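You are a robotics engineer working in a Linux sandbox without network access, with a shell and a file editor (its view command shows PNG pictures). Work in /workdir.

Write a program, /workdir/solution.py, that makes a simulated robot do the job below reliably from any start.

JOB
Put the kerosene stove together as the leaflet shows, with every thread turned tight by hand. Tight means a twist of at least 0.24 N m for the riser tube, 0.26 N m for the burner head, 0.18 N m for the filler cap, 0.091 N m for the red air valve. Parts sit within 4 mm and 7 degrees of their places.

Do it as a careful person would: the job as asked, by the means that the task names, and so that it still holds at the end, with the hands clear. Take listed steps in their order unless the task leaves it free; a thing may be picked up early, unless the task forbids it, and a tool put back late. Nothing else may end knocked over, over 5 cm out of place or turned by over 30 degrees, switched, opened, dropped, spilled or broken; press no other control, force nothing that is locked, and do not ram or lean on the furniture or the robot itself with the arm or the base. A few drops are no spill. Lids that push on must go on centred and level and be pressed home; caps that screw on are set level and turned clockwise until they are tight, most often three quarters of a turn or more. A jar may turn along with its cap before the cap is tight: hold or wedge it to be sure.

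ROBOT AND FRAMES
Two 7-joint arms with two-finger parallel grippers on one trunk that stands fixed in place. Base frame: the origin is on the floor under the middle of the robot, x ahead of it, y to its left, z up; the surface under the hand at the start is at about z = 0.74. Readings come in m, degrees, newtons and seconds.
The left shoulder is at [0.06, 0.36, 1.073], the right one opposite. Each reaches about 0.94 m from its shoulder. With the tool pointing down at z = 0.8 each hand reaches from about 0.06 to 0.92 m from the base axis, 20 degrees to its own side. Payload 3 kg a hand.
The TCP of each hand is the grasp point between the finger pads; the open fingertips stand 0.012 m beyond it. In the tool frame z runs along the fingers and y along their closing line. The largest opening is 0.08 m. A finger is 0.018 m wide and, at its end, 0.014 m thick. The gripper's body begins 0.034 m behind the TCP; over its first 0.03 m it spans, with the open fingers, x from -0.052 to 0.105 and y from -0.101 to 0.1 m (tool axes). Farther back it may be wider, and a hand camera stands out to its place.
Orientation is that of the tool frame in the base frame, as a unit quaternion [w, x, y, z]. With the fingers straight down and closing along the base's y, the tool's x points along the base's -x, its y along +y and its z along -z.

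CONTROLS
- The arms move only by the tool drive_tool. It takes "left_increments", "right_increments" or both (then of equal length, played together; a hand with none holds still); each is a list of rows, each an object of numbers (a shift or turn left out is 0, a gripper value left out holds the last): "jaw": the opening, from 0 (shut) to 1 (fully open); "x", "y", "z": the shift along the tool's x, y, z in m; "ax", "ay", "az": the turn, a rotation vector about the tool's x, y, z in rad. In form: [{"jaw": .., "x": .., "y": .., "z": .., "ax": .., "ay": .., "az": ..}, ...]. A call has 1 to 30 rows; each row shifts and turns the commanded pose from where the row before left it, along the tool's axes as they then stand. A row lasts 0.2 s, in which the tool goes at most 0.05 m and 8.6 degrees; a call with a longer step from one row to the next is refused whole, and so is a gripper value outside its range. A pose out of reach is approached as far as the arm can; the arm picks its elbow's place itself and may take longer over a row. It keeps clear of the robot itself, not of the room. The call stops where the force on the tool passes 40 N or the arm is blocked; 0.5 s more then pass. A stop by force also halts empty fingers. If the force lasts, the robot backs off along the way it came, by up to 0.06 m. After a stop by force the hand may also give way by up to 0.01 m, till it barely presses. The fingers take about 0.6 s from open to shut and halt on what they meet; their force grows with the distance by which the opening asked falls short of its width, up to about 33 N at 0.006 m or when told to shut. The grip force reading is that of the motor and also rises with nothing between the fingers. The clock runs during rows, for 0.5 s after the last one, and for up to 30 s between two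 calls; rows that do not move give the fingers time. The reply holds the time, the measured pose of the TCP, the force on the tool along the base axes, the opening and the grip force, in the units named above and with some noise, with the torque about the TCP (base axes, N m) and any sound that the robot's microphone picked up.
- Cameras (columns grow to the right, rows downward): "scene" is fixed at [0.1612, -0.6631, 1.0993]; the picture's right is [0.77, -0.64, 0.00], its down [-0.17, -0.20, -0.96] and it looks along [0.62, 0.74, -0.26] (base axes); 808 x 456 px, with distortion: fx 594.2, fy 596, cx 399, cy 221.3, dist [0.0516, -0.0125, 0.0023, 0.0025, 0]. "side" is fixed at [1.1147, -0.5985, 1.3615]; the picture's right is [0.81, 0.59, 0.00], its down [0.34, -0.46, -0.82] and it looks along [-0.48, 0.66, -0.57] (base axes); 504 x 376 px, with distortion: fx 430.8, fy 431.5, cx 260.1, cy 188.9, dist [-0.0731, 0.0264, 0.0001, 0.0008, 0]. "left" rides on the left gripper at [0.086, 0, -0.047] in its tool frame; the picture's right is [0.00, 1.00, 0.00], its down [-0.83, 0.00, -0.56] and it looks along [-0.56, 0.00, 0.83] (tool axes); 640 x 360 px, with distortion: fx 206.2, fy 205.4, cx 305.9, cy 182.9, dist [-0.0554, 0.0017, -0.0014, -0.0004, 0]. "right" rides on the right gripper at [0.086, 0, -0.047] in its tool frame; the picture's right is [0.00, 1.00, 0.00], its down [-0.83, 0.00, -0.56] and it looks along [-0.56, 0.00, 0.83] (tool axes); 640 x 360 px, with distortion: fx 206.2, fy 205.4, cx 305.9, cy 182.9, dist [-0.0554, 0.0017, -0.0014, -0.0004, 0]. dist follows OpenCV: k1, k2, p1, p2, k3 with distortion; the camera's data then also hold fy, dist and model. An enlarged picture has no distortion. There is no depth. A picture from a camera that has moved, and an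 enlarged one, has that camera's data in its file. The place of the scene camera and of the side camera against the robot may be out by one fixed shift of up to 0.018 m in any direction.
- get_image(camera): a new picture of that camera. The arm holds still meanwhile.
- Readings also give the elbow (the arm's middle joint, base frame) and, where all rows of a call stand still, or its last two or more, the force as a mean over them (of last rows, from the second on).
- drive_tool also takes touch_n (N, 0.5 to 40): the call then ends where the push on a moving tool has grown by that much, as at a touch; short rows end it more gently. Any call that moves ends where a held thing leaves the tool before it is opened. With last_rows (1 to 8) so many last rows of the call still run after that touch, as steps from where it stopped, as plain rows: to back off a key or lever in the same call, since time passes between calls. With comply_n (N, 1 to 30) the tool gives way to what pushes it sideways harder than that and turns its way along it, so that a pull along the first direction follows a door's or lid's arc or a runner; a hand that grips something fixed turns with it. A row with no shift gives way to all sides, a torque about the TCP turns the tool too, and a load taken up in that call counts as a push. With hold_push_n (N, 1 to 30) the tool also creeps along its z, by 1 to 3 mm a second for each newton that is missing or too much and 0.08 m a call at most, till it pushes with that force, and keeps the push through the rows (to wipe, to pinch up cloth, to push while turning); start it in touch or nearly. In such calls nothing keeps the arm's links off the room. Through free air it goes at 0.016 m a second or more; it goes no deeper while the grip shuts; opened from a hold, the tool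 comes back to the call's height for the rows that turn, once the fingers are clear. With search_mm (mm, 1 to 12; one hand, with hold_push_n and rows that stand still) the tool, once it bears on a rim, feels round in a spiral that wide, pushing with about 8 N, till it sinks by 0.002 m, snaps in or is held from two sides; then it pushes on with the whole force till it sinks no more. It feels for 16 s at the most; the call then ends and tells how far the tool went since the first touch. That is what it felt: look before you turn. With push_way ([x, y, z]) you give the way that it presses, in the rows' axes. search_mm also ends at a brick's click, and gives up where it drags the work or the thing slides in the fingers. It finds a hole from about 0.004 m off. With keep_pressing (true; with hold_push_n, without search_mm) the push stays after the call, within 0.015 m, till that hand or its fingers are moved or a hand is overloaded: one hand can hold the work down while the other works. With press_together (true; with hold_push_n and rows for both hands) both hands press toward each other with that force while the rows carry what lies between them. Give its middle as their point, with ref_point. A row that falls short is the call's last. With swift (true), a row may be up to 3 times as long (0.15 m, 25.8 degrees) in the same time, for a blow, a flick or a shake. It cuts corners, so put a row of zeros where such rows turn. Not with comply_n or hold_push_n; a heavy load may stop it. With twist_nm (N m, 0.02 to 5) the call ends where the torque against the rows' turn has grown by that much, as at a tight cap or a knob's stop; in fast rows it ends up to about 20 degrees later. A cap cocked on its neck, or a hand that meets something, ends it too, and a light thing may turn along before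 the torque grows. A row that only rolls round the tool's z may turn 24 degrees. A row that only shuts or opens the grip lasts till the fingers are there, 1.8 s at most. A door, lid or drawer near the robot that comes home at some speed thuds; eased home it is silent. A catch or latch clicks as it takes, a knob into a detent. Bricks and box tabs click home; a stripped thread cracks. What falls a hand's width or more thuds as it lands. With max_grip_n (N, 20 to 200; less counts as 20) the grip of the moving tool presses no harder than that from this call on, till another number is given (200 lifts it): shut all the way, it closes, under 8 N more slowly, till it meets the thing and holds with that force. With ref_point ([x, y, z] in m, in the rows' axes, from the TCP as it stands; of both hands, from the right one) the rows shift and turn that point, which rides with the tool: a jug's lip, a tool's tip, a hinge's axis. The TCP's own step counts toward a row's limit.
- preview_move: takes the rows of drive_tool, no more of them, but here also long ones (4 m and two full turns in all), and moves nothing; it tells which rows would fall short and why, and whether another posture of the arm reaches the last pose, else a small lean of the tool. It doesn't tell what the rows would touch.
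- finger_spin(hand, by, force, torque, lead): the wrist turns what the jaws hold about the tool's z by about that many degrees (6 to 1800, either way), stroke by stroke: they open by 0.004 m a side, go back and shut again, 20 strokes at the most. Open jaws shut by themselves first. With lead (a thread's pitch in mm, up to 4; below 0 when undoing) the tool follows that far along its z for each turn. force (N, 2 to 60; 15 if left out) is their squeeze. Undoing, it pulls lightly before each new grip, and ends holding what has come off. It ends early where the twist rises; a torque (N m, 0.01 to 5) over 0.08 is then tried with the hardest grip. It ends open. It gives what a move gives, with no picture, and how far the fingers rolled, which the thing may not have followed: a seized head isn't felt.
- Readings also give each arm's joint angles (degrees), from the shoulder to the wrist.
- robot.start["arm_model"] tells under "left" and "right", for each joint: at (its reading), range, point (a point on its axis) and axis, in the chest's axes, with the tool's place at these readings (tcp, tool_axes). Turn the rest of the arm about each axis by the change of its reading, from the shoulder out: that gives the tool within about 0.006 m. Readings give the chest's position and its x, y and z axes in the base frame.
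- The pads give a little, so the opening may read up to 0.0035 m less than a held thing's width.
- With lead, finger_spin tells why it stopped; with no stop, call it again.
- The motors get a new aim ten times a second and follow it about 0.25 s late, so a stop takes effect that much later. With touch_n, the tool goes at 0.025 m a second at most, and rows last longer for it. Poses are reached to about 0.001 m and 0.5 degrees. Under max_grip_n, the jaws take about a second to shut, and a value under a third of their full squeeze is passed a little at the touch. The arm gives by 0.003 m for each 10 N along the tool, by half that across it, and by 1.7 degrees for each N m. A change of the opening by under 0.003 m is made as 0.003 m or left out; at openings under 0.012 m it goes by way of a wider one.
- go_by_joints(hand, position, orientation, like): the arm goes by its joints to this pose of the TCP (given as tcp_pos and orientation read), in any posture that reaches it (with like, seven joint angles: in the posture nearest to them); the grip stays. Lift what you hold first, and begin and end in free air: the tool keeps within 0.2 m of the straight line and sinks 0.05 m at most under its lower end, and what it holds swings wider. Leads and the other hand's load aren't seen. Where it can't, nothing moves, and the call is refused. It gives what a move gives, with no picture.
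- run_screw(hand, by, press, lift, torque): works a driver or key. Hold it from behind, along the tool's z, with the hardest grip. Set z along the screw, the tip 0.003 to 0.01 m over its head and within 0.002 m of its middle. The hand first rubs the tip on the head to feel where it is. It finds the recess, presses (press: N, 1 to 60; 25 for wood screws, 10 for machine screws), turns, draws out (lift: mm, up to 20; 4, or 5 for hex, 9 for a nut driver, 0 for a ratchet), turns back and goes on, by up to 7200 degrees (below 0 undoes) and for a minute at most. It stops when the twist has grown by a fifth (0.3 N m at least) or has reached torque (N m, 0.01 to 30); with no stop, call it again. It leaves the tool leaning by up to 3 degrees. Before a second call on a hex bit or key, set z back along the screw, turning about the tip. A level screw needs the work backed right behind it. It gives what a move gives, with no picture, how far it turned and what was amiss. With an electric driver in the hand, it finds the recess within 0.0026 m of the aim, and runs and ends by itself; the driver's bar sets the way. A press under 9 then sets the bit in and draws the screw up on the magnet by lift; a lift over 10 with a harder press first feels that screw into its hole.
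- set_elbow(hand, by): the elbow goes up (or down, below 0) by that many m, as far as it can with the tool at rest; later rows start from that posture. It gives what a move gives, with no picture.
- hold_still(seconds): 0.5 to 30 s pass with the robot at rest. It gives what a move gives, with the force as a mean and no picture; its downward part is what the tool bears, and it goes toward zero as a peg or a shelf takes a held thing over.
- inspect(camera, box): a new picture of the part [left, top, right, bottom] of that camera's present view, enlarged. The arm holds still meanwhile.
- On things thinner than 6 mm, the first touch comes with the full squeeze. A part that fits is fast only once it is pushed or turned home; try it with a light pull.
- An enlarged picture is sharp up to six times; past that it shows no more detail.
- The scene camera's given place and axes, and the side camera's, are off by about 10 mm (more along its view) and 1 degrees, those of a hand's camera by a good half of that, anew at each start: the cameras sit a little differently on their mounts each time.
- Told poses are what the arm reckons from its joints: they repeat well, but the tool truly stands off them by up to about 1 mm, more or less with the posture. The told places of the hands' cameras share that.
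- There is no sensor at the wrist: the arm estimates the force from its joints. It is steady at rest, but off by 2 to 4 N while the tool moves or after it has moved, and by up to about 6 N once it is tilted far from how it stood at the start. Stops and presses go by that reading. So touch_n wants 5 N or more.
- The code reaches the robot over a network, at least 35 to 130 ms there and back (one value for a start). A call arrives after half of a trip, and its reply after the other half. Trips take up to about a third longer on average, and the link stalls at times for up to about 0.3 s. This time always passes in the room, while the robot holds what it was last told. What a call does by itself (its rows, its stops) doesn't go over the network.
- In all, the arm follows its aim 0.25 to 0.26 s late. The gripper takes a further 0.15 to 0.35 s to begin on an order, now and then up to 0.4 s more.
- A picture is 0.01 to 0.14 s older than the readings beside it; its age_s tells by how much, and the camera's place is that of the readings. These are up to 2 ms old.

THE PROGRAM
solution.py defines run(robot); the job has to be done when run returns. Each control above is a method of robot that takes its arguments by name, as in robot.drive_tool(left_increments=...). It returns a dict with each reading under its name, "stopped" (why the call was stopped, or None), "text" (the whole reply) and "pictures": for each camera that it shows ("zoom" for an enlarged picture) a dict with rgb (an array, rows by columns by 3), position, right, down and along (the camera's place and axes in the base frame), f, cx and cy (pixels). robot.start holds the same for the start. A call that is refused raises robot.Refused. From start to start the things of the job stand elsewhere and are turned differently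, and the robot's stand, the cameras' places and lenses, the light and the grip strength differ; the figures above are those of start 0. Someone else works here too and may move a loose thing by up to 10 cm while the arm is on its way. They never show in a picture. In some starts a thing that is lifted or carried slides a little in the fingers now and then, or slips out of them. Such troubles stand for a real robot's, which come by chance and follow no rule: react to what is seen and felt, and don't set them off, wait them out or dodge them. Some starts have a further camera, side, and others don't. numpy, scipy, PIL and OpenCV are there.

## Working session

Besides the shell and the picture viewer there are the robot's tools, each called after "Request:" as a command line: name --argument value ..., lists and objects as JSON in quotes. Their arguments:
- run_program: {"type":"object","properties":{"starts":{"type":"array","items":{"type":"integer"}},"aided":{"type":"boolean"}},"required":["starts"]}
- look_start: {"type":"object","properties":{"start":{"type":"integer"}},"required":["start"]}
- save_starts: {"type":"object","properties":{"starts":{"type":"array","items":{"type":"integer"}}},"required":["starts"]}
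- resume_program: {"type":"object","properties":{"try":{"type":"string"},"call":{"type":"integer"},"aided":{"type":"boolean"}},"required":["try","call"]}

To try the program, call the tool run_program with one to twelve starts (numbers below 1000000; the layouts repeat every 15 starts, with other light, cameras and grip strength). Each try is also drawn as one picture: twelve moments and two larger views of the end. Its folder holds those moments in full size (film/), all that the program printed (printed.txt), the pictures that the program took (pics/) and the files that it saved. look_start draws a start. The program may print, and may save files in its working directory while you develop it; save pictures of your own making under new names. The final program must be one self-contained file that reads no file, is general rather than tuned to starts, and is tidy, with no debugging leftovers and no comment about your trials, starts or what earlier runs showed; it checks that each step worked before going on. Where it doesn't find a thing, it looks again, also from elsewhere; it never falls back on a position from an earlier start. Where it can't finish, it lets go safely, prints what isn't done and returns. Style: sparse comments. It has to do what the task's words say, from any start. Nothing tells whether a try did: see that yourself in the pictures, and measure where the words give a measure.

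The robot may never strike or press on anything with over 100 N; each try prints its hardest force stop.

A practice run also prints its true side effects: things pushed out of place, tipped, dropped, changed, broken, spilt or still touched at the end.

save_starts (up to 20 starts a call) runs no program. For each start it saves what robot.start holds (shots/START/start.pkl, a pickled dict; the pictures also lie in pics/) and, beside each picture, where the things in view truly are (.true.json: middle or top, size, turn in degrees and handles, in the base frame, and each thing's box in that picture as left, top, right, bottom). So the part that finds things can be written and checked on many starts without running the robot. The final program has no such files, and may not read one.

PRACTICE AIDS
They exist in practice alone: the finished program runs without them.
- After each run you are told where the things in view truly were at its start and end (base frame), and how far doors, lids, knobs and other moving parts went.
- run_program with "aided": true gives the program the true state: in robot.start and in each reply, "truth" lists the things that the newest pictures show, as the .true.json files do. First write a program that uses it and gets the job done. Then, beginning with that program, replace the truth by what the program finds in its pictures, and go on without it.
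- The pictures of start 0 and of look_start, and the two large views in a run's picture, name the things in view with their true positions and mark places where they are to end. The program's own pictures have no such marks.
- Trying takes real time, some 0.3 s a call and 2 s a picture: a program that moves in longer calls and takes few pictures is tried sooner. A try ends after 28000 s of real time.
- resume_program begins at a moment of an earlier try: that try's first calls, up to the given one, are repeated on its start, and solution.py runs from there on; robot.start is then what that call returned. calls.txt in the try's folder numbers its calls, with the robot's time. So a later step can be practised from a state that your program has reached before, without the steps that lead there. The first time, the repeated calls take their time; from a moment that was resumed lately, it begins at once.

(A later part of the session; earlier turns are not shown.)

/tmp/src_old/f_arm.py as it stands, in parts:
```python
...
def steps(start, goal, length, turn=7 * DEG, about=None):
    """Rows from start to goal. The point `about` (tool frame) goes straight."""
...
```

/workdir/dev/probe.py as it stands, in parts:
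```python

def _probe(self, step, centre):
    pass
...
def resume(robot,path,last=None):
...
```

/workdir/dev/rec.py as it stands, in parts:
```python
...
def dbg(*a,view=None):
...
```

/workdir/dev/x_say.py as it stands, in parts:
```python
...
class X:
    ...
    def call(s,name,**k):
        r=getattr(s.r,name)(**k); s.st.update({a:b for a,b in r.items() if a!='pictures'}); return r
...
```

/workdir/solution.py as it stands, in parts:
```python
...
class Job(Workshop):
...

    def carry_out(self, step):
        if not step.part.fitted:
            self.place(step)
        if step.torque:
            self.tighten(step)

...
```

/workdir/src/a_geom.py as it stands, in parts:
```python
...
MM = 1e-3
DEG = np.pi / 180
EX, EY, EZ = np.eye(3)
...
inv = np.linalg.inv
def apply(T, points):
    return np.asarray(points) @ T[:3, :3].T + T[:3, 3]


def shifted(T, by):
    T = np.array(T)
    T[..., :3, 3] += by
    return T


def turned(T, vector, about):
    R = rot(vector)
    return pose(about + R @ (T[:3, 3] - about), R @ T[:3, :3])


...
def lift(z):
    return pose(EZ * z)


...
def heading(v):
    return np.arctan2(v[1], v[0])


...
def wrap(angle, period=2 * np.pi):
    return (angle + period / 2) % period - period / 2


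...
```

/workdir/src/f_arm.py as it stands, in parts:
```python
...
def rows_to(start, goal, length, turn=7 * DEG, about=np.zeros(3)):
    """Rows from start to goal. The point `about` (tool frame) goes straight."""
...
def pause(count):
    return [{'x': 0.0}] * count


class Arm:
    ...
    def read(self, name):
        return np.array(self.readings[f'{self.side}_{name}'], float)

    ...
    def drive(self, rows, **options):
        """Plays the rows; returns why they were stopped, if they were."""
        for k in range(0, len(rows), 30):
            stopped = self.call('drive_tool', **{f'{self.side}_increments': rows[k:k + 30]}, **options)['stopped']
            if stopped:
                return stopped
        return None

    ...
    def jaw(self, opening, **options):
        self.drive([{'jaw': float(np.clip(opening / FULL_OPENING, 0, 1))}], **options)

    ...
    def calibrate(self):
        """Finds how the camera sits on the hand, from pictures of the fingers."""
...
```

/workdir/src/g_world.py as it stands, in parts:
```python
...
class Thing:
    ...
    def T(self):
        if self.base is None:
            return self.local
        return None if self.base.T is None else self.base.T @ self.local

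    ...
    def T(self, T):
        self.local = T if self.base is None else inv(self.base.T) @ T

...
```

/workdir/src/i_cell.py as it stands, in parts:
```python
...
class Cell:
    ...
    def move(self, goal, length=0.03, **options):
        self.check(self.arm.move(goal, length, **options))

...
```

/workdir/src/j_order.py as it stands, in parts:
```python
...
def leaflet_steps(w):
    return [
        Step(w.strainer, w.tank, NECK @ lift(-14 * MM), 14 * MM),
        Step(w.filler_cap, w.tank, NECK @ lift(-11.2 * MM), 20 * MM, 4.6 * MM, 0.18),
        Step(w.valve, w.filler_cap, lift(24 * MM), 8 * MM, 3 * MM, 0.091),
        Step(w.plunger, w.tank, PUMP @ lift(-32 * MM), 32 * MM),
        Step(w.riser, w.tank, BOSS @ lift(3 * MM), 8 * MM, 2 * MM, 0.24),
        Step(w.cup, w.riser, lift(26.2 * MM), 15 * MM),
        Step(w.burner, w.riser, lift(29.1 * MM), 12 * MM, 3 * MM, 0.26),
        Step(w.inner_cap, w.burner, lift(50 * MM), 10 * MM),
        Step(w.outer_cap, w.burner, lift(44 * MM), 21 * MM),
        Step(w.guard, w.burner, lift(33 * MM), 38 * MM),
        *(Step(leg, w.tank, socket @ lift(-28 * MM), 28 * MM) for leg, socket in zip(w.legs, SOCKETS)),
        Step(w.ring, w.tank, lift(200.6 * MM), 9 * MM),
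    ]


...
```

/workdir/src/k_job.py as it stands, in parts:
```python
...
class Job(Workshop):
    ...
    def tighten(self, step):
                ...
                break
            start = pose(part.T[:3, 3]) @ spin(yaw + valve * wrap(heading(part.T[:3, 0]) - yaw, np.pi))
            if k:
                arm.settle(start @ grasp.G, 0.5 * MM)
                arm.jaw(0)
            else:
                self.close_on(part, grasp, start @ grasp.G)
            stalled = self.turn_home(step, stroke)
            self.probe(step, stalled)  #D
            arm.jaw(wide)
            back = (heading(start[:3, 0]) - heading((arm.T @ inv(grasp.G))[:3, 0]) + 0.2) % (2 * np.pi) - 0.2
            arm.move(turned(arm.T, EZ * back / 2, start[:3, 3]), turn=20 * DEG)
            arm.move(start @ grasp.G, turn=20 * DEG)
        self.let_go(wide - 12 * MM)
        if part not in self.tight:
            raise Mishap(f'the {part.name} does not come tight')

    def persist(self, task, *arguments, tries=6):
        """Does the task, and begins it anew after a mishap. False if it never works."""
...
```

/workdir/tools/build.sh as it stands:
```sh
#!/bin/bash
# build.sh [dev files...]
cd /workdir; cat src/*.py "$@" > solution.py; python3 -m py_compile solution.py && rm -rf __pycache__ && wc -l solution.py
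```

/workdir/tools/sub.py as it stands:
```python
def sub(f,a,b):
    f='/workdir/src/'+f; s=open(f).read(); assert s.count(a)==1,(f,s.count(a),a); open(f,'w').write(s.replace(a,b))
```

```bash
cd /workdir; mkdir -p bak; cp -r src bak/src_018
grep -v -E 'blob|leaflet|CHECK' runs/018_start2/log.txt | sed -E 's/stopped in row [0-9]+ \((left|right) hand\): the (torque|force).*/STOP/; s/\/[0-9]+ / /; s/ \[v([0-9]+)\]/ v\1/' | awk '!/ tank 0/' | cut -c1-150 | sed -n '1,400p'
```

```text
#52 78s take strainer left 0.75 pitch -10 [0.56 0. 23.65] lean 11 10 goal [684.59 94.49 824.94] 0 
#63 111s measure strainer 0.77 0.46 [-1.37 0.76 1.05] [770.18 178.91 740.77] v1
#65 115s at grasp [0.64 -0.27 0.98] [1.2 1.7 1.7] 
#70 121s gripped 19.6 21.0 43.3 [0.7 1.3 1.8] 
#76 128s in hand strainer 0.62 0.62 [0.7 0.04 -0.26] [-0.08 0.11 -0.01] v2
#82 135s above [0.04 -0.14 0.12] [1.9 0.9 0.2] 
#84 139s inserted 4.0 [-0.89 -0.13 4.02] [0.2 -0.1 2.2] STOP
#89 145s fitted strainer 0.83 0.48 [-0.16 -0.37 -0.21] 0.2 in tank [-47.1 -27.47 86.49] v4
#89 145s take filler cap left 0.42 pitch 0 [0. 0. 17.2] lean 0 0 goal [683.72 96.42 833.94] 0 
#95 152s measure filler cap 0.51 0.93 [-0.98 1.29 1.73] [633.13 213.8 740.03] v5
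#97 156s at grasp [0.16 0.31 -0.38] [1.5 -2.3 0.8] 
#98 158s gripped 31.9 32.7 43.6 [1.4 -2.3 0.8] 
#104 164s in hand filler cap 0.55 0.55 [0.08 0.03 -0.55] [-0.26 -0.03 -0. ] v6
#107 168s above [-0.08 0.03 0.01] [2. -0.9 2.3] 
#109 172s inserted 0.3 [-0.45 0.35 0.31] [1.5 -0.3 2.5] STOP
#114 178s fitted filler cap 0.35 0.92 [-0.3 -0.06 4.81] 0.4 in tank [-47.24 -27.16 94.31] v8
#114 178s tighten filler cap left 0.29 180 [0. 0. 17.2] 
#121 185s fitted filler cap 0.53 0.94 [0.33 0.2 4.33] 0.4 in tank [-46.6 -26.9 93.83] v10
#123 189s at grasp [-0.36 0.54 -0.87] [2.8 -0.4 -0.2] 
#125 192s gripped 33.0 32.7 43.1 [1.3 0.1 -0.7] 
#126 199s twist 180 -0.7 [0.6 3.2 6.9] 0.06 33.0 None 
#133 205s fitted filler cap 0.55 0.79 [0.05 0.11 4.07] 0.1 in tank [-46.89 -26.99 93.57] v12
#135 215s twist 180 -0.9 [1.9 -1.4 5. ] 0.1 33.0 None 
#142 221s fitted filler cap 0.57 0.82 [0.02 0.23 3.21] 0.3 in tank [-46.92 -26.87 92.71] v14
#147 238s twist 157 -0.7 [1.8 1. 1.1] 0.04 33.0 STOP
#150 245s twist 23 0.0 [1.5 -0.9 3.2] 0.03 33.0 None 
#157 251s fitted filler cap 0.56 0.81 [-0.07 0.22 2.58] 0.5 in tank [-47. -26.88 92.08] v16
#161 263s twist 180 -1.0 [-0.5 1.7 6.1] 0.0 33.0 None 
#168 268s fitted filler cap 0.57 0.8 [0. 0.27 1.9 ] 0.5 in tank [-46.93 -26.83 91.4 ] v18
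#174 283s twist 180 -0.8 [-1.7 -0.7 6. ] -0.05 33.0 None 
#181 289s fitted filler cap 0.56 0.79 [0.01 0.36 1.12] 0.4 in tank [-46.93 -26.74 90.62] v20
#187 304s twist 175 -0.6 [-0.5 -1.2 0.6] -0.27 33.0 STOP
#194 310s fitted filler cap 0.51 0.78 [-0.1 0.02 0.69] 0.5 in tank [-47.03 -27.08 90.19] v22
#196 314s twist 1 0.0 [1.7 0.4 1. ] -0.12 32.9 STOP
#199 318s twist 1 0.0 [1.6 1. 1. ] -0.08 32.9 STOP
#202 321s twist 1 0.0 [1.5 0.4 1.7] -0.03 32.9 STOP
#205 325s twist 1 0.0 [0.6 0.8 2.2] -0.04 32.9 STOP
#212 329s fitted filler cap 0.53 0.78 [-0.16 0.13 0.56] 0.5 in tank [-47.1 -26.97 90.06] v24
#215 334s take air valve left 6.12 pitch -70 [0. 11.61 8.59] lean 20 20 goal [776.08 278.2 745.78] 90 
#221 346s measure air valve 0.48 0.94 [-2.08 0.85 0.81] [848.92 202.96 746.32] v25
#223 351s at grasp [0.07 -0.36 0.23] [0.3 -0.4 1. ] 
#225 355s table -0.7 [2.1 -0.1 4.9] 
#226 357s gripped 27.0 27.7 42.5 [0.9 0.3 5.9] 
#232 366s in hand air valve 0.49 0.49 [4.57 -0.08 -2.84] [0.03 1.77 0.08] v26
#234 377s set down -1.3 [3.2 -0.2 2.6] 
#239 382s measure air valve 0.49 0.95 [-1.01 -5.31 0.58] [774.55 272.87 746.47] v27
#239 382s take air valve left 2.84 pitch 60 [0. 11.37 10.6 ] lean 31 60 goal [682.83 97.37 856.86] 0 
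#246 393s measure air valve 0.5 0.96 [-0.22 0.05 0.24] [774.28 272.94 746.6 ] v28
#248 398s at grasp [0.35 0.39 -0.18] [1. -0.4 2. ] 
#250 402s table -0.6 [1. 0. 2.1] 
#251 404s gripped 26.5 27.7 43.3 [0.9 -0.1 2. ] 
#258 415s in hand air valve 0.44 0.44 [-1.44 -0.01 1.16] [0.27 -0.73 -0.47] v29
#260 415s host filler cap 0.63 [0.02 -0.21 -0.11] [-0.22 -0.1 0. ] v31
#265 429s above [-0.21 -0.3 -0.24] [1.1 -2. 1.4] 
#267 431s inserted 6.1 [0.02 -0.35 6.11] [0.8 -0.9 1.6] STOP
#268 436s STOP drive_tool stopped in row 2 (left hand): it sank and bears again, or is held from two sides; the commanded pose is now the measured one
#268 436s searched 0.4 [-1.18 -1.36 0.45] [1.1 -0.7 2.3] 
#273 441s fitted air valve 0.53 0.83 [-0.45 -0.29 2.73] 1.0 in tank [-47.35 -27.1 116.68] v32
#273 441s tighten air valve left 0.65 180 [0. 0. 12.7] 
#282 451s fitted air valve 0.38 0.76 [0.35 -0.92 3.16] 1.2 in tank [-46.55 -27.73 117.11] v34
#284 456s at grasp [0.46 0.28 0.16] [0.9 1.3 3. ] 
#285 457s gripped 11.3 11.6 43.1 [0.8 1.2 2.6] 
#286 467s twist 180 -0.3 [6.7 0.5 3.6] 0.06 11.3 None 
#293 473s fitted air valve 0.36 0.79 [-0.04 0.24 2.55] 0.8 in tank [-46.94 -26.57 116.5 ] v36
#299 483s twist 42 0.0 [0.1 -0.8 1.1] 0.03 11.3 STOP
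#302 491s twist 30 -0.1 [2.7 -0.6 0.9] -0.03 11.3 None 
#309 495s fitted air valve 0.52 0.69 [0.24 -0.02 2.13] 1.3 in tank [-46.66 -26.83 116.07] v38
#312 508s twist 180 -0.3 [-2.2 2.1 5.7] 0.06 11.3 None 
#319 514s fitted air valve 0.33 0.77 [0.31 -0.2 1.54] 0.7 in tank [-46.58 -27.01 115.49] v40
#325 530s twist 180 -0.6 [1.4 -1. 4.7] 0.05 11.3 None 
#332 537s fitted air valve 0.38 0.75 [0.26 -0.47 1.17] 1.2 in tank [-46.64 -27.29 115.11] v42
#335 550s twist 157 -0.1 [-0.2 1. 1.5] 0.06 11.3 STOP
#338 557s twist 23 -0.1 [0.4 -1.3 1.6] 0.13 11.3 None 
#345 563s fitted air valve 0.36 0.76 [0.07 -0.75 0.96] 1.4 in tank [-46.82 -27.56 114.91] v44
#348 571s twist 73 0.1 [0. 0.7 2.5] 0.06 11.3 STOP
#351 578s twist 29 0.0 [1.2 -3.5 0.3] -0.02 11.3 None 
#358 583s fitted air valve 0.47 0.79 [-0.17 -0.35 0.62] 1.7 in tank [-47.07 -27.17 114.57] v46
#361 598s twist 180 -0.4 [-0.7 -2.7 4.2] 0.08 11.3 None 
#368 605s fitted air valve 0.35 0.76 [0.1 -0.32 0.38] 0.6 in tank [-46.8 -27.14 114.32] v48
#372 611s twist 4 0.0 [1. -1.1 -0.1] 0.02 11.3 STOP
#375 620s twist 25 0.0 [-1.4 0. -0.5] -0.06 10.8 STOP
#378 624s twist 3 0.0 [0.7 0. 0.8] -0.02 10.8 STOP
#381 628s twist 3 0.0 [0.2 -0.1 0.9] 0.0 10.8 STOP
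#384 631s twist 1 0.0 [0. 0.1 1.8] -0.11 10.8 STOP
#391 636s fitted air valve 0.4 0.65 [0.27 -0.1 0.26] 1.1 in tank [-46.62 -26.92 114.21] v50
#394 641s take plunger left 0.45 pitch 0 [0. 0. 62.5] lean 0 40 goal [678.1 -1.72 826.61] 40 
#401 648s measure plunger 0.7 0.88 [-1.32 0.66 1.47] [656.34 -107.14 740.81] v51
#403 653s at grasp [-0.1 -0.48 -0.16] [2.7 0.3 1. ] 
#404 654s gripped 17.6 18.9 43.0 [2.8 0. 1. ] 
#406 657s REFUSED go_by_joints was refused: it found no way there; nothing moved 
#410 665s in hand plunger 0.67 0.67 [-0.04 0.6 0.42] [-0.63 -0.07 -0. ] v52
#413 669s above [-0.03 -0.02 -0.14] [-0.3 0.3 -1.4] 
#415 676s inserted -0.7 [0.01 0.16 -0.77] [-0.3 -2. -2.2] STOP
#420 681s fitted plunger 0.6 0.9 [1.26 -0.14 -0.4 ] 0.2 in tank [54.96 -31.89 85.47] v54
#420 681s take riser tube left 4.21 pitch -80 [6.15 0. 19.76] lean 10 10 goal [609.4 255. 752.85] 90 
#427 694s measure riser tube 0.49 0.78 [-1.05 0.95 2.22] [588.7 220.8 753.37] v55
#429 698s at grasp [-0.12 -0.37 -0.44] [2. 0.1 0.4] 
#430 699s gripped 25.2 25.8 43.4 [2. 0.2 0.7] 
#437 712s in hand riser tube 0.48 0.48 [0.41 -0.01 -0.38] [0.01 0.08 0.07] v56
#439 717s set down 1.1 [1.5 -1.4 -0.7] 
#444 723s measure riser tube 0.49 0.77 [-0.98 -2.54 0.05] [608.42 252.56 752.82] v57
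#444 723s take riser tube left 2.12 pitch 40 [-5.06 0. 20.15] lean 50 40 goal [709.14 52.64 833.83] 0 
#451 732s measure riser tube 0.52 0.89 [0.33 0.1 -0.68] [608.75 252.56 752.64] v58
#453 737s at grasp [-0.3 0.24 -0.04] [-0.1 1.3 -0.1] 
#454 738s gripped 25.1 25.8 42.8 [-0.1 1.4 0.1] 
#461 747s in hand riser tube 0.52 0.52 [-0.03 -0.01 -0.29] [-0.13 -1.49 0.1 ] v59
#468 756s above [0.32 0.43 -0.41] [0.5 2.7 -0.3] 
#470 760s inserted -0.1 [0.19 -0.1 -0.09] [1.2 1.6 0.2] STOP
#475 766s fitted riser tube 0.46 0.87 [-0.15 0.16 1.53] 0.3 in tank [-0.15 0.16 93.33] v61
#475 766s tighten riser tube left 0.71 180 [0. 0. 20.9] 
#482 771s fitted riser tube 0.42 0.91 [0.26 -0.01 2.15] 0.9 in tank [0.26 -0.01 93.95] v63
#486 778s at grasp [-0.6 -0.35 0.57] [2.3 -0.1 0.3] 
#490 783s gripped 25.1 25.8 43.4 [0.9 1.2 1.6] 
#491 790s twist 180 -0.9 [1.5 0.7 3.3] 0.01 24.9 None 
#498 796s fitted riser tube 0.49 0.85 [0.18 -0.05 0.96] 0.5 in tank [0.18 -0.05 92.76] v65
#502 807s twist 180 -0.9 [2.1 4.3 3.3] 0.01 24.9 None 
#509 813s fitted riser tube 0.48 0.84 [0.16 -0.03 0.24] 0.5 in tank [0.16 -0.03 92.04] v67
#512 824s twist 180 -0.6 [-2.2 3.1 5.1] 0.01 25.1 None 
#519 831s fitted riser tube 0.48 0.82 [0.16 -0.05 -0.51] 0.5 in tank [0.16 -0.05 91.29] v69
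#523 842s twist 180 -0.6 [-1.8 2.7 6.1] 0.03 25.1 None 
#530 849s fitted riser tube 0.49 0.84 [0.18 -0.05 -1.31] 0.5 in tank [0.18 -0.05 90.49] v71
#536 866s twist 180 -0.8 [-0.9 8.1 4.8] 0.13 24.9 None 
#543 873s fitted riser tube 0.49 0.84 [0.06 0.07 -2.07] 0.4 in tank [0.06 0.07 89.73] v73
#549 888s twist 174 -0.7 [1.2 -0.1 1.5] -0.09 24.9 STOP
#556 894s fitted riser tube 0.47 0.84 [0.06 -0.03 -2.86] 0.5 in tank [0.06 -0.03 88.94] v75
#559 900s twist 27 -0.6 [1.9 0.4 2.1] -0.1 25.2 STOP
#562 904s twist 1 0.0 [1.5 0.2 1.2] -0.1 25.1 STOP
#565 908s twist 0 0.0 [2.6 0.2 1. ] -0.08 25.1 STOP
#568 911s twist 1 0.0 [1.7 1.1 0.9] -0.14 25.2 STOP
#575 916s fitted riser tube 0.48 0.85 [0.04 -0.08 -2.81] 0.5 in tank [0.04 -0.08 88.99] v77
#578 921s take spirit cup right 0.88 pitch 0 [0. 0. 17.2] lean 0 0 goal [708.67 52.28 855.02] 0 
#589 938s measure spirit cup 0.61 0.85 [-3.97 3.16 3.07] [729.46 -183.37 740.38] v78
#592 942s at grasp [0.42 0.15 -0.49] [0.7 -2.4 -0.1] 
#595 947s gripped 49.0 50.2 43.7 [0.6 -2.5 -0.2] 
#601 954s in hand spirit cup 0.52 0.52 [0.39 -0.02 -0.81] [0.1 0.05 -0. ] v79
#603 954s host riser tube 0.42 [-0.12 0.12 0.38] [0.23 -0.22 -0. ] v81
#608 964s above [0.16 -0.34 -0.41] [1.3 -0.7 -1. ] 
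#610 968s inserted -0.2 [0.1 -0.37 -0.21] [1.1 -2. -0.8] STOP
#615 974s fitted spirit cup 0.52 0.74 [-0.42 -0.13 -0.43] 0.7 in tank [0.63 -0.04 115.13] v82
#615 974s take burner head right 0.59 pitch 0 [0. 0. 46.2] lean 0 1 goal [706.43 52.95 861.34] 1 
#622 983s measure burner head 0.67 0.93 [-3.16 2.17 2.59] [650.99 -229.01 740.85] v83
#624 987s at grasp [0.32 0.25 0.26] [0.9 0.1 -0.8] 
#625 988s gripped 45.9 47.1 42.2 [1. -0.1 -0.9] 
#632 998s in hand burner head 0.58 0.58 [0.19 -0.15 -0.73] [0.19 0.06 -0. ] v84
#634 998s host riser tube 0.55 [0.27 0.06 0.18] [-0.34 -0.09 -0. ] v86
#639 1007s above [0.28 0.49 -0.16] [1.2 0. -2.5] 
#641 1010s inserted 0.4 [0.02 0.45 0.44] [2.3 2.8 0. ] STOP
#646 1016s fitted burner head 0.47 0.88 [0.07 0.31 3.25] 0.7 in tank [-0.04 -0.25 121.89] v87
#646 1016s tighten burner head right 0.57 180 [0. 0. 46.2] 
#653 1021s fitted burner head 0.57 0.87 [-0.05 0.07 3.21] 0.6 in tank [0.07 -0.01 121.85] v89
#655 1026s at grasp [-0.46 -0.07 -0.87] [0.5 -0.2 -0.4] 
#657 1029s gripped 45.8 47.1 43.1 [-0.2 -1. 0.3] 
#658 1038s twist 180 -0.8 [-2.3 -2.6 5.5] 0.09 45.6 None 
#665 1045s fitted burner head 0.57 0.82 [-0. 0.18 2.58] 0.3 in tank [0.02 -0.12 121.22] v91
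#671 1060s twist 180 -0.9 [0.5 1.7 5.4] 0.12 46.1 None 
#678 1066s fitted burner head 0.56 0.82 [0.03 0.19 1.96] 0.3 in tank [-0.01 -0.13 120.6 ] v93
#684 1083s twist 180 -1.1 [-1.9 -2.3 5.1] 0.29 45.6 None 
#691 1089s fitted burner head 0.57 0.82 [0. 0.17 1.38] 0.3 in tank [0.01 -0.11 120.02] v95
#695 1102s twist 180 -0.8 [-2. -2.2 6.1] 0.06 45.6 None 
#702 1109s fitted burner head 0.56 0.77 [-0.03 0.2 0.82] 0.3 in tank [0.04 -0.13 119.46] v97
#705 1120s twist 180 -1.2 [-2. -1.6 4.5] 0.05 46.1 None 
#712 1126s fitted burner head 0.56 0.81 [-0.05 0.13 0.17] 0.3 in tank [0.06 -0.07 118.81] v99
#714 1136s twist 180 -0.9 [-0.2 -1.5 3.8] 0.25 46.1 None 
#721 1142s fitted burner head 0.56 0.81 [-0.12 0.15 -0.42] 0.4 in tank [0.13 -0.09 118.22] v101
#727 1154s twist 51 -0.3 [0.7 0.1 -0.2] -0.19 45.9 STOP
#730 1158s twist 4 0.0 [1.9 -1.9 -0.2] -0.08 45.6 STOP
#733 1163s twist 1 0.0 [2. -1.8 -0.3] -0.08 45.6 STOP
#736 1167s twist 1 0.0 [2.1 -1.4 -0.6] -0.07 45.6 STOP
#743 1172s fitted burner head 0.59 0.83 [-0.08 0.2 -0.63] 0.3 in tank [0.09 -0.14 118.01] v103
#746 1178s take inner flame cap right 0.58 pitch 0 [0. 0. 15.8] lean 0 0 goal [706.88 53.22 908.48] 0 
#752 1185s measure inner flame cap 0.58 0.91 [-3.2 0.89 1.28] [763.6 -251.64 741.04] v104
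#754 1189s at grasp [0.42 -1.22 -0.02] [1.9 -0.5 -1.3] 
#757 1193s gripped 19.9 21.0 42.6 [1.4 0.2 -1.2] 
#763 1201s in hand inner flame cap 0.7 0.69 [-0.14 0. -0.3 ] [0.17 -0.29 0. ] v105
#765 1201s host burner head 0.54 [-0.01 -0.1 -0.13] [-0.06 -0.07 -0. ] v107
#768 1208s above [-0.05 -0.12 -0.16] [0.7 -1.4 -1. ] 
#770 1212s inserted 0.2 [0.17 0.23 0.24] [1.3 -1.4 -0.8] STOP
#775 1217s fitted inner flame cap 0.66 0.7 [0.64 -0.33 0.43] 0.4 in tank [-0.54 0.07 168.31] v108
#775 1217s take outer flame cap right 0.71 pitch -10 [0.56 0. 20.05] lean 10 10 goal [706.97 53.32 902.02] 0 
#781 1226s measure outer flame cap 0.55 0.74 [-2.86 1.06 1.51] [761.65 -80.95 741.18] v109
#784 1232s at grasp [0.75 0.68 -0.02] [1.3 0. 0.9] 
#789 1238s gripped 38.6 39.4 43.2 [1. -0.8 0.6] 
#795 1248s in hand outer flame cap 0.67 0.67 [0.14 -0.15 -0.33] [0.16 0.3 0.03] v110
#797 1248s host burner head 0.43 [-0.06 0.39 0.26] [-0.31 0.03 -0. ] v112
#802 1256s above [0.07 -0.24 -0.41] [1.4 -1.2 -0.8] 
#804 1261s inserted 0.4 [-0.36 -0.86 0.39] [1.1 -2.8 0.4] STOP
#809 1267s fitted outer flame cap 0.51 0.79 [-0.81 0.19 0.19] 0.1 in tank [0.29 -0.48 162.35] v113
#809 1267s take wind guard right 0.3 pitch 0 [0. 0. 28.] lean 0 0 goal [707.04 53.94 890.86] 0 
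#815 1274s measure wind guard 0.62 0.68 [-1.32 1.35 1.48] [847.89 -367.57 740.7 ] v114
#817 1278s at grasp [0.2 -0.36 0.67] [2.2 -0.2 -1.9] 
#822 1285s gripped 56.0 57.4 43.0 [-0.1 -1. -1. ] 
#828 1293s in hand wind guard 0.68 0.68 [0.18 -0.06 -0.63] [0.1 -0.05 -0. ] v115
#830 1293s host burner head 0.45 [-0.05 -0.17 0.17] [-0.03 -0.04 0. ] v117
#831 1297s above [-0.04 0.1 -0.2 ] [3.3 -1.8 -1.2] 
#833 1304s inserted 0.3 [-0.47 0.19 0.3 ] [0.5 -0.2 0.8] STOP
#838 1309s fitted wind guard 0.7 0.73 [0.02 0.42 -0.04] 0.3 in tank [-0.31 -0.75 151.28] v118
#838 1309s take leg 1 right 0.8 pitch -30 [1.6 0. 137.27] lean 31 30 goal [751.32 -22.27 786.79] 0 
#844 1316s measure leg 1 0.53 0.92 [-3.52 0.85 2.17] [876.24 -79.08 746.74] v119
#846 1320s at grasp [0.01 0.3 -0.43] [1.5 0.2 -0.9] 
#847 1321s gripped 9.1 9.2 42.9 [1.7 -0.2 -0.8] 
#849 1324s REFUSED go_by_joints was refused: it found no way there; nothing moved 
#850 1329s REFUSED go_by_joints was refused: it found no way there; nothing moved 
#855 1337s in hand leg 1 0.52 0.38 [-0.93 -0.77 -2.71] [0.3 -1.12 0.18] v120
#862 1347s above [-0.92 0.51 0.74] [3.6 -0.4 -0.8] 
#864 1352s inserted 1.5 [0.3 0.57 1.53] [1.5 -1.1 -0.3] STOP
#869 1358s fitted leg 1 0.63 0.7 [-0.93 -0.55 0.16] 0.3 in tank [75.46 43.55 47.76] v122
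#869 1358s take leg 2 right 0.74 pitch -20 [1.09 0. 139.01] lean 21 20 goal [751.03 129.69 788.44] 0 
#876 1368s measure leg 2 0.64 0.73 [-3.26 1.25 1.59] [869.23 -123.19 746.48] v123
#880 1375s at grasp [-0.41 -0.18 0.63] [1.6 -1.2 -1. ] 
#882 1377s gripped 9.2 9.2 42.5 [1.2 -0.8 -0.4] 
#889 1384s in hand leg 2 0.58 0.58 [-0.51 -0.42 -2.72] [0.15 -1.23 0.06] v124
#894 1391s above [-0.07 -0.02 0.23] [1.8 -1.6 -2.6] 
#896 1397s inserted 1.4 [-0.1 -0.36 1.43] [2.7 0.1 -1. ] STOP
#901 1402s fitted leg 2 0.64 0.69 [-0.31 0.75 -0.29] 0.4 in tank [-76.7 44.85 47.31] v126
#901 1402s take leg 3 right 0.46 pitch 10 [-0.56 0. 140.65] lean 11 10 goal [617.88 53.41 787.75] 0 
#908 1412s measure leg 3 0.61 0.86 [-2.9 1.19 1.59] [860.93 -167.24 746.78] v127
#910 1416s at grasp [-0.28 0.15 -0.09] [2.3 -1.5 -2.5] 
#911 1417s gripped 8.8 9.2 43.6 [2.4 -1.5 -2.4] 
#919 1427s in hand leg 3 0.59 0.59 [0.01 -0.52 -1.41] [0.19 -0.48 -0.03] v128
#926 1436s above [0.1 -0.29 -0.01] [3.8 -1.7 -0.8] 
#928 1442s inserted 1.2 [0.44 1.02 1.2 ] [1.6 -1.5 1. ] STOP
#933 1448s fitted leg 3 0.65 0.67 [0.01 0.36 0.73] 0.4 in tank [0.01 -87.84 48.33] v130
#933 1448s take pan ring left 0.86 pitch 0 [34.55 59.84 14.8 ] lean 0 0 goal [706.99 52.4 939.81] 0 
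#944 1464s measure pan ring 0.67 0.88 [-0.74 -0.78 0.18] [766.56 479.48 740.19] v131
#946 1468s at grasp [0.03 -0.14 0.04] [2.4 -2.7 0.3] 
#947 1469s gripped 18.3 18.8 42.4 [2.7 -2.3 0.2] 
#954 1480s in hand pan ring 0.52 0.52 [0.58 -0.03 1.25] [-0.88 0.36 0.34] v132
#961 1488s above [0.71 -0.11 0.18] [4. 0.8 -3.2] 
#963 1491s inserted 2.4 [0.07 0.1 2.4 ] [0.2 1.2 -2.2] STOP
#968 1498s fitted pan ring 0.61 0.78 [-0.75 -0.62 1.63] 0.2 in tank [-0.75 -0.62 202.23] v134
```

View /workdir/runs/018_start2/film.png

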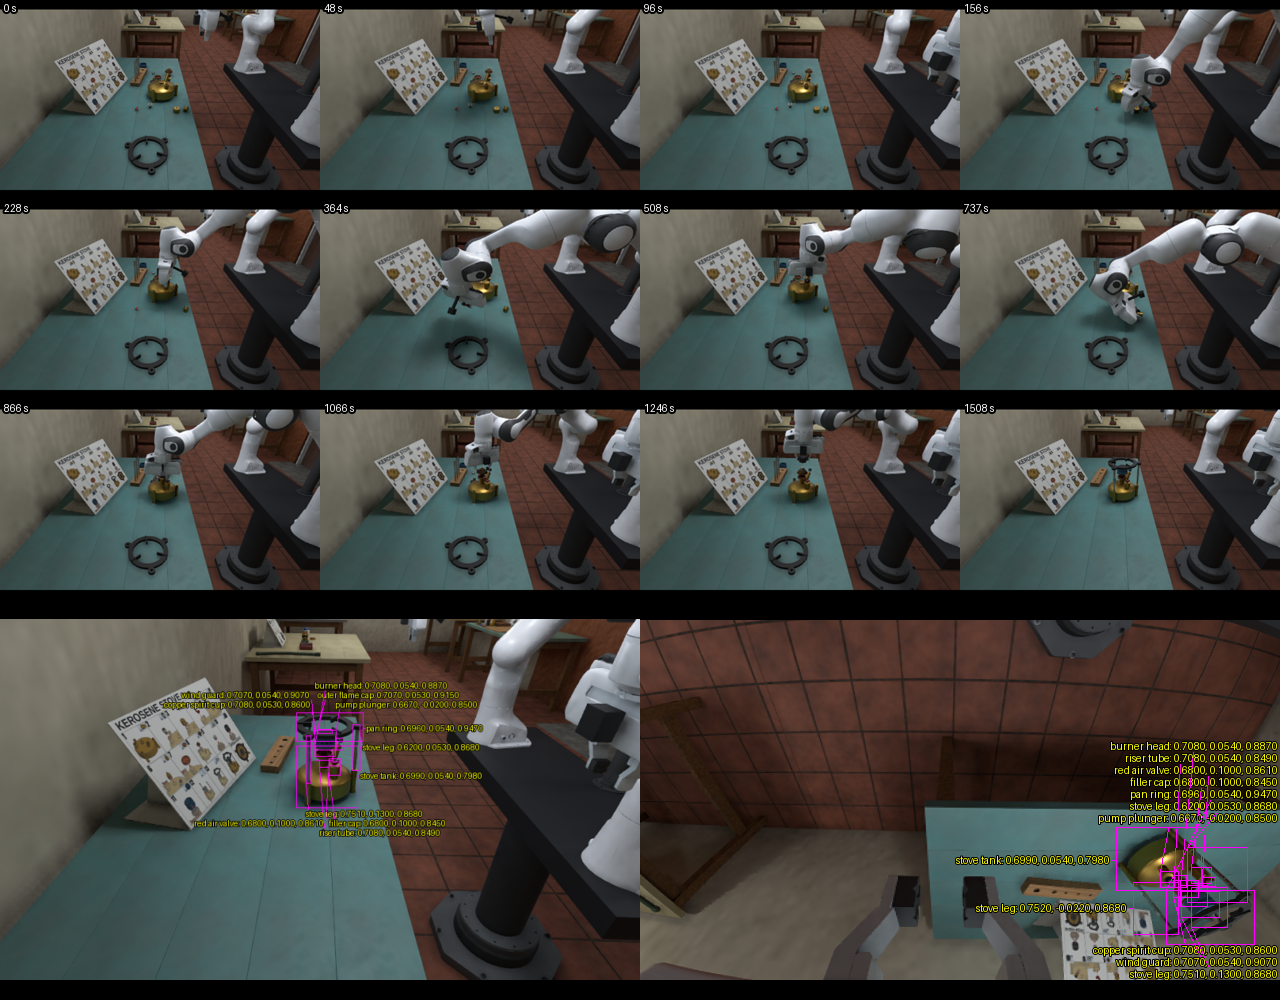

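```bash
cd /workdir; cat > tools/log.sh <<'E'
#!/bin/bash
# log.sh run pattern
grep -E "$2" runs/$1/log.txt | sed -E 's/stopped in row [0-9]+ \((left|right) hand\): the (torque|force).*/STOP/; s/\/[0-9]+ / /; s/ \[v([0-9]+)\]/ v\1/; s/ [0-9]+s / /' | cut -c1-${3:-150}
E
chmod +x tools/log.sh; for s in 2 14 5; do grep CHECK runs/018_start$s/log.txt | sed 's/CHECKPOINT//; s/carry_out//' | tr '\n' ';' | cut -c1-900; tail -1 runs/018_start$s/log.txt; echo; done; ls -l --time-style=full-iso runs/018_start2/{solution.py,film.png,log.txt}; awk '{print $4}' runs/018_start2/calls.txt | sort | uniq -c; for s in 14 5; do tools/log.sh 018_start$s 'STOP|MISHAP|stopped in row . \(.*torque|tighten|gone|shift|make way' 110 | grep -v CHECK | tr '\n' ';'; echo; echo; done
```

```text
#14 12s/15  survey ;#52 78s/99  prepare ;#52 78s/119   strainer ;#89 145s/178   filler cap ;#114 178s/232  tighten filler cap ;#215 334s/440   air valve ;#273 441s/586  tighten air valve ;#394 641s/873   plunger ;#420 681s/926   riser tube ;#475 766s/1039  tighten riser tube ;#578 921s/1350   spirit cup ;#615 974s/1416   burner head ;#646 1016s/1475  tighten burner head ;#746 1178s/1772   inner flame cap ;#775 1217s/1821   outer flame cap ;#809 1267s/1876   wind guard ;#838 1309s/1930   leg 1 ;#869 1358s/2002   leg 2 ;#901 1402s/2059   leg 3 ;#933 1448s/2125   pan ring ;#968 1498s/2191  park ;
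#968 1498s/2191 CHECKPOINT park 

#14 11s/15  survey ;#50 68s/94  prepare ;#50 68s/116   strainer ;#84 128s/172   filler cap ;#124 184s/248  tighten filler cap ;#221 325s/449   air valve ;#284 429s/583  tighten air valve ;#441 663s/902   plunger ;#476 715s/965   riser tube ;#541 800s/1065  tighten riser tube ;#648 957s/1376   spirit cup ;#715 1055s/1497   burner head ;#754 1112s/1576  tighten burner head ;#857 1270s/1834   inner flame cap ;#883 1304s/1880   outer flame cap ;#909 1340s/1928   wind guard ;#948 1395s/1997   leg 1 ;#978 1438s/2076   leg 2 ;#1012 1483s/2137   leg 3 ;#1046 1534s/2216   pan ring ;#1082 1580s/2276  park ;
#1082 1580s/2276 CHECKPOINT park 

#14 12s/15  survey ;#52 74s/96  prepare ;#78 127s/166   strainer ;#104 168s/213   filler cap ;#151 233s/290  tighten filler cap ;#251 389s/499   air valve ;#289 446s/575  tighten air valve ;#409 645s/844   plunger ;#445 698s/908   riser tube ;#508 789s/1019  tighten riser tube ;#640 974s/1345   spirit cup ;#670 1012s/1397   burner head ;#707 1064s/1463  tighten burner head ;#806 1222s/1742   inner flame cap ;#870 1316s/1857   outer flame cap ;#906 1373s/1919   wind guard ;#937 1422s/1982   leg 1 ;#963 1456s/2037   leg 2 ;#995 1498s/2095   leg 3 ;#1030 1543s/2157   pan ring ;#1064 1590s/2216  return_block ;#1093 1632s/2263  park ;
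#1093 1632s/2263 CHECKPOINT park 

-rw-r--r-- 1 agent agent 1420637 1970-01-01 00:00:00.000000000 +0000 runs/018_start2/film.png
-rw-r--r-- 1 agent agent   26443 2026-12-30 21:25:37.885481542 +0000 runs/018_start2/log.txt
-rw-r--r-- 1 agent agent  106325 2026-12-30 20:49:05.267138290 +0000 runs/018_start2/solution.py
    618 drive_tool
     67 get_image
    138 go_by_joints
    150 inspect
#89 gone filler cap v5;#90 MISHAP something on the table has moved ;#124 tighten filler cap left 0.29 180 [0. 0. 17.2] ;#202 twist 4 0.0 [0.9 -0.3 0.8] 0.12 31.9 STOP;#205 twist 1 0.0 [-2.1 0.5 2.9] 0.07 31.9 STOP;#208 twist 1 0.0 [-2.4 -0.1 2.9] 0.03 31.9 STOP;#211 twist 1 0.0 [-0.6 -0.5 1.8] 0.03 31.9 STOP;#279 STOP drive_tool stopped in row 2 (left hand): it sank and bears again, or is held from two sides; the com;#284 tighten air valve left 0.73 180 [0. 0. 12.7] ;#311 twist 11 0.0 [-0.8 -1.5 2.1] 0.1 11.4 STOP;#327 twist 38 -0.1 [-0.2 0.3 3. ] 0.12 11.4 STOP;#343 twist 37 -0.1 [0. -0.1 2. ] 0.35 11.4 STOP;#356 twist 28 -0.1 [0.8 0.3 2. ] 0.15 11.4 STOP;#375 twist 25 0.0 [-1.1 0.9 2.8] 0.1 11.4 STOP;#425 twist 1 0.0 [-0.8 0.5 3.1] 0.08 10.9 STOP;#428 twist 1 0.0 [-1.5 0.2 2.5] 0.16 10.9 STOP;#431 twist 1 0.0 [-0.9 -0.5 2.8] 0.12 10.9 STOP;#541 tighten riser tube left 1.01 180 [0. 0. 20.9] ;#629 twist 16 -0.2 [0.6 0.6 3.1] -0.09 25.0 STOP;#632 twist 2 0.0 [0.2 0.3 1.8] 0.01 25.0 STOP;#635 twist 1 0.0 [-0.1 0.8 2.4] -0.1 25.0 STOP;#638 twist 1 0.0 [0.2 0.9 2.1] -0.16 25.0 STOP;#754 tighten burner head left 0.87 180 [0. 0. 46.2] ;#838 twist 11 -0.1 [0.8 0.6 2.8] -0.07 46.1 STOP;#841 twist 1 0.0 [-0.2 0.8 3.2] -0.14 46.1 STOP;#844 twist 1 0.0 [0.2 -0.1 3.6] -0.06 46.1 STOP;#847 twist 1 0.0 [0. 0.2 3.5] 0.03 46.1 STOP;#973 STOP drive_tool stopped in row 2 (right hand): it sank and bears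 again, or is held from two sides; the co;

#52 make way inner flame cap ['tank'] ;#52 shift tank [690.75 -34.59] [660.75 -4.59] 0 [] ;#115 MISHAP the fingers met something beside the filler cap ;#151 tighten filler cap left 0.29 180 [0. 0. 17.2] ;#232 twist 1 0.0 [-2.1 -1.8 0.5] -0.19 33.1 STOP;#235 twist 0 0.0 [-0.5 -1.1 -0.9] -0.09 33.1 STOP;#238 twist 1 0.0 [-0.9 -0.7 -0.6] -0.05 33.1 STOP;#241 twist 1 0.0 [0.1 -1.4 -0.5] -0.1 33.1 STOP;#289 tighten air valve left 0.65 180 [0. 0. 12.7] ;#349 twist 49 -0.1 [-1.4 -0.3 -0.3] -0.03 11.6 STOP;#366 twist 19 -0.1 [-0.6 0.3 -0.4] 0.04 11.6 STOP;#393 twist 4 0.0 [-1.2 -0.4 0.1] -0.01 11.6 STOP;#396 twist 4 0.0 [0.2 0.4 -1. ] -0.13 11.6 STOP;#399 twist 2 0.0 [-0.8 -0.3 -0.8] -0.12 11.6 STOP;#508 tighten riser tube left 0.71 135 [0. 0. 20.9] ;#612 twist 2 0.0 [-0.4 0.6 0.6] -0.27 25.1 STOP;#615 twist 1 0.0 [-1.4 -0.8 0.3] -0.23 25.1 STOP;#618 twist 2 0.0 [0.4 -0.2 -0.1] -0.31 25.1 STOP;#621 twist 10 -0.1 [0.5 -0.1 -0.8] -0.1 25.1 STOP;#624 twist 1 0.0 [-0.3 -0.2 -0.5] -0.18 25.1 STOP;#627 twist 1 0.0 [-0.2 0. -0.1] -0.17 25.1 STOP;#630 twist 1 0.0 [-0.3 -0.5 -0.7] -0.3 25.1 STOP;#707 tighten burner head right 0.57 180 [0. 0. 46.2] ;#790 twist 1 0.0 [-1.1 1.6 0.2] -0.48 45.8 STOP;#793 twist 1 0.0 [-1.3 1.1 0. ] -0.41 45.8 STOP;#796 twist 1 0.0 [-1. 1.2 0.2] -0.29 45.8 STOP;#806 make way inner flame cap ['block'] ;#806 shift block [796.52 -337.58] [781.52 -382.58] 0 [] ;#832 MISHAP the inner flame cap is not where it should be ;#1064 shift block [782.07 -382.6 ] [796.52 -337.58] 0 [] ;
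```

```bash
cd /workdir; cat > /tmp/e.py <<'E'
exec(open('tools/sub.py').read())
sub('j_order.py',"lift(24 * MM), 8 * MM, 3 * MM, 0.091)","lift(24 * MM), 8 * MM, 2.8 * MM, 0.091)")
sub('j_order.py',"BOSS @ lift(3 * MM), 8 * MM, 2 * MM, 0.24)","BOSS, 11 * MM, 4.9 * MM, 0.24)")
sub('j_order.py',"lift(29.1 * MM), 12 * MM, 3 * MM, 0.26)","lift(29.1 * MM), 12 * MM, 3.8 * MM, 0.26)")
sub('j_order.py',"lift(200.6 * MM)","lift(201 * MM)")
sub('k_job.py',"self.probe(step, stalled)  #D","self.probe(step, stalled, start @ grasp.G)  #D")
E
python3 /tmp/e.py; sed -i 's/def _probe(self, step, centre)/def _probe(self, *a)/' dev/probe.py; cat > dev/e7.py <<'E'


TRUE={'filler cap':'filler cap','air valve':'red air valve','riser tube':'riser tube','burner head':'burner head'}
def true_yaw(job,*names):
    tr=job.arm.call('get_image',camera=job.arm.side)['truth']; tr=tr['things'] if isinstance(tr,dict) else tr
    return [next((round(t['yaw']) for t in tr if t['name']==n),None) for n in names]
CUR=[None]
_tw=Job.twist
def _twist(s,*a,**k):
    r=_tw(s,*a,**k); dbg('   true',true_yaw(s,TRUE[CUR[0].part.name],'stove tank')); return r
Job.twist=_twist
_th=Job.turn_home
def _home(s,step,stroke):
    CUR[0]=step; dbg('   true0',true_yaw(s,TRUE[step.part.name],'stove tank')); return _th(s,step,stroke)
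Job.turn_home=_home
def _probe(s,step,stalled,first):
    if not stalled: return
    arm=s.arm; axis=step.part.T[:3,3]; valve=step.part is s.world.valve
    went=(heading(first[:3,0])-heading(arm.T[:3,0])+0.2)%(2*np.pi)-0.2
    arm.jaw(0.04 if valve else arm.opening+0.012)
    back=(np.pi if went>100*DEG else 0) if valve else went-45*DEG
    for _ in range(2): arm.move(turned(arm.T,EZ*back/2,axis),turn=20*DEG)
    arm.jaw(0); total=0; out=[]
    for d,n in [(0,1)]+[(-4,1)]*12+[(4,1)]*30+[(20,3)]*3:
        a=arm.T; arm.drive(rows_to(a,turned(a,-EZ*d*DEG/n,axis),0.01,np.pi,apply(inv(a),axis))*n+pause(2)); total+=wrap(heading(a[:3,0])-heading(arm.T[:3,0]))/DEG
        tq=arm.read('wrist_torque')[2]; y=true_yaw(s,TRUE[step.part.name],'stove tank','filler cap' if valve else 'riser tube')
        out.append(f'{total:.0f}:{y[0]}/{y[1]}/{y[2]}:{tq:.2f}:{arm.opening/MM:.1f}')
    dbg('PROBE',step.part.name,*out)
    arm.jaw(0.04 if valve else arm.opening+0.012); arm.move(shifted(arm.T,EZ*0.05)); raise StopIteration
Job.probe=_probe
def run(robot):
    job=Job(robot); w=job.world
    for arm in job.arms.values(): arm.calibrate()
    job.persist(job.survey,w.things,4)
    for part in (w.filler_cap,w.valve) if w.plunger.T[1,3]>-0.06 or abs(w.plunger.T[1,3]+0.107)<0.02 and w.filler_cap.T is not None and LONG else (w.riser,w.cup,w.burner):
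        try: job.persist(job.carry_out,job.steps[part])
        except StopIteration: job.tight.add(part)
LONG=False
E
tools/build.sh dev/rec.py dev/probe.py dev/e7.py
```

```text
2099 solution.py
```

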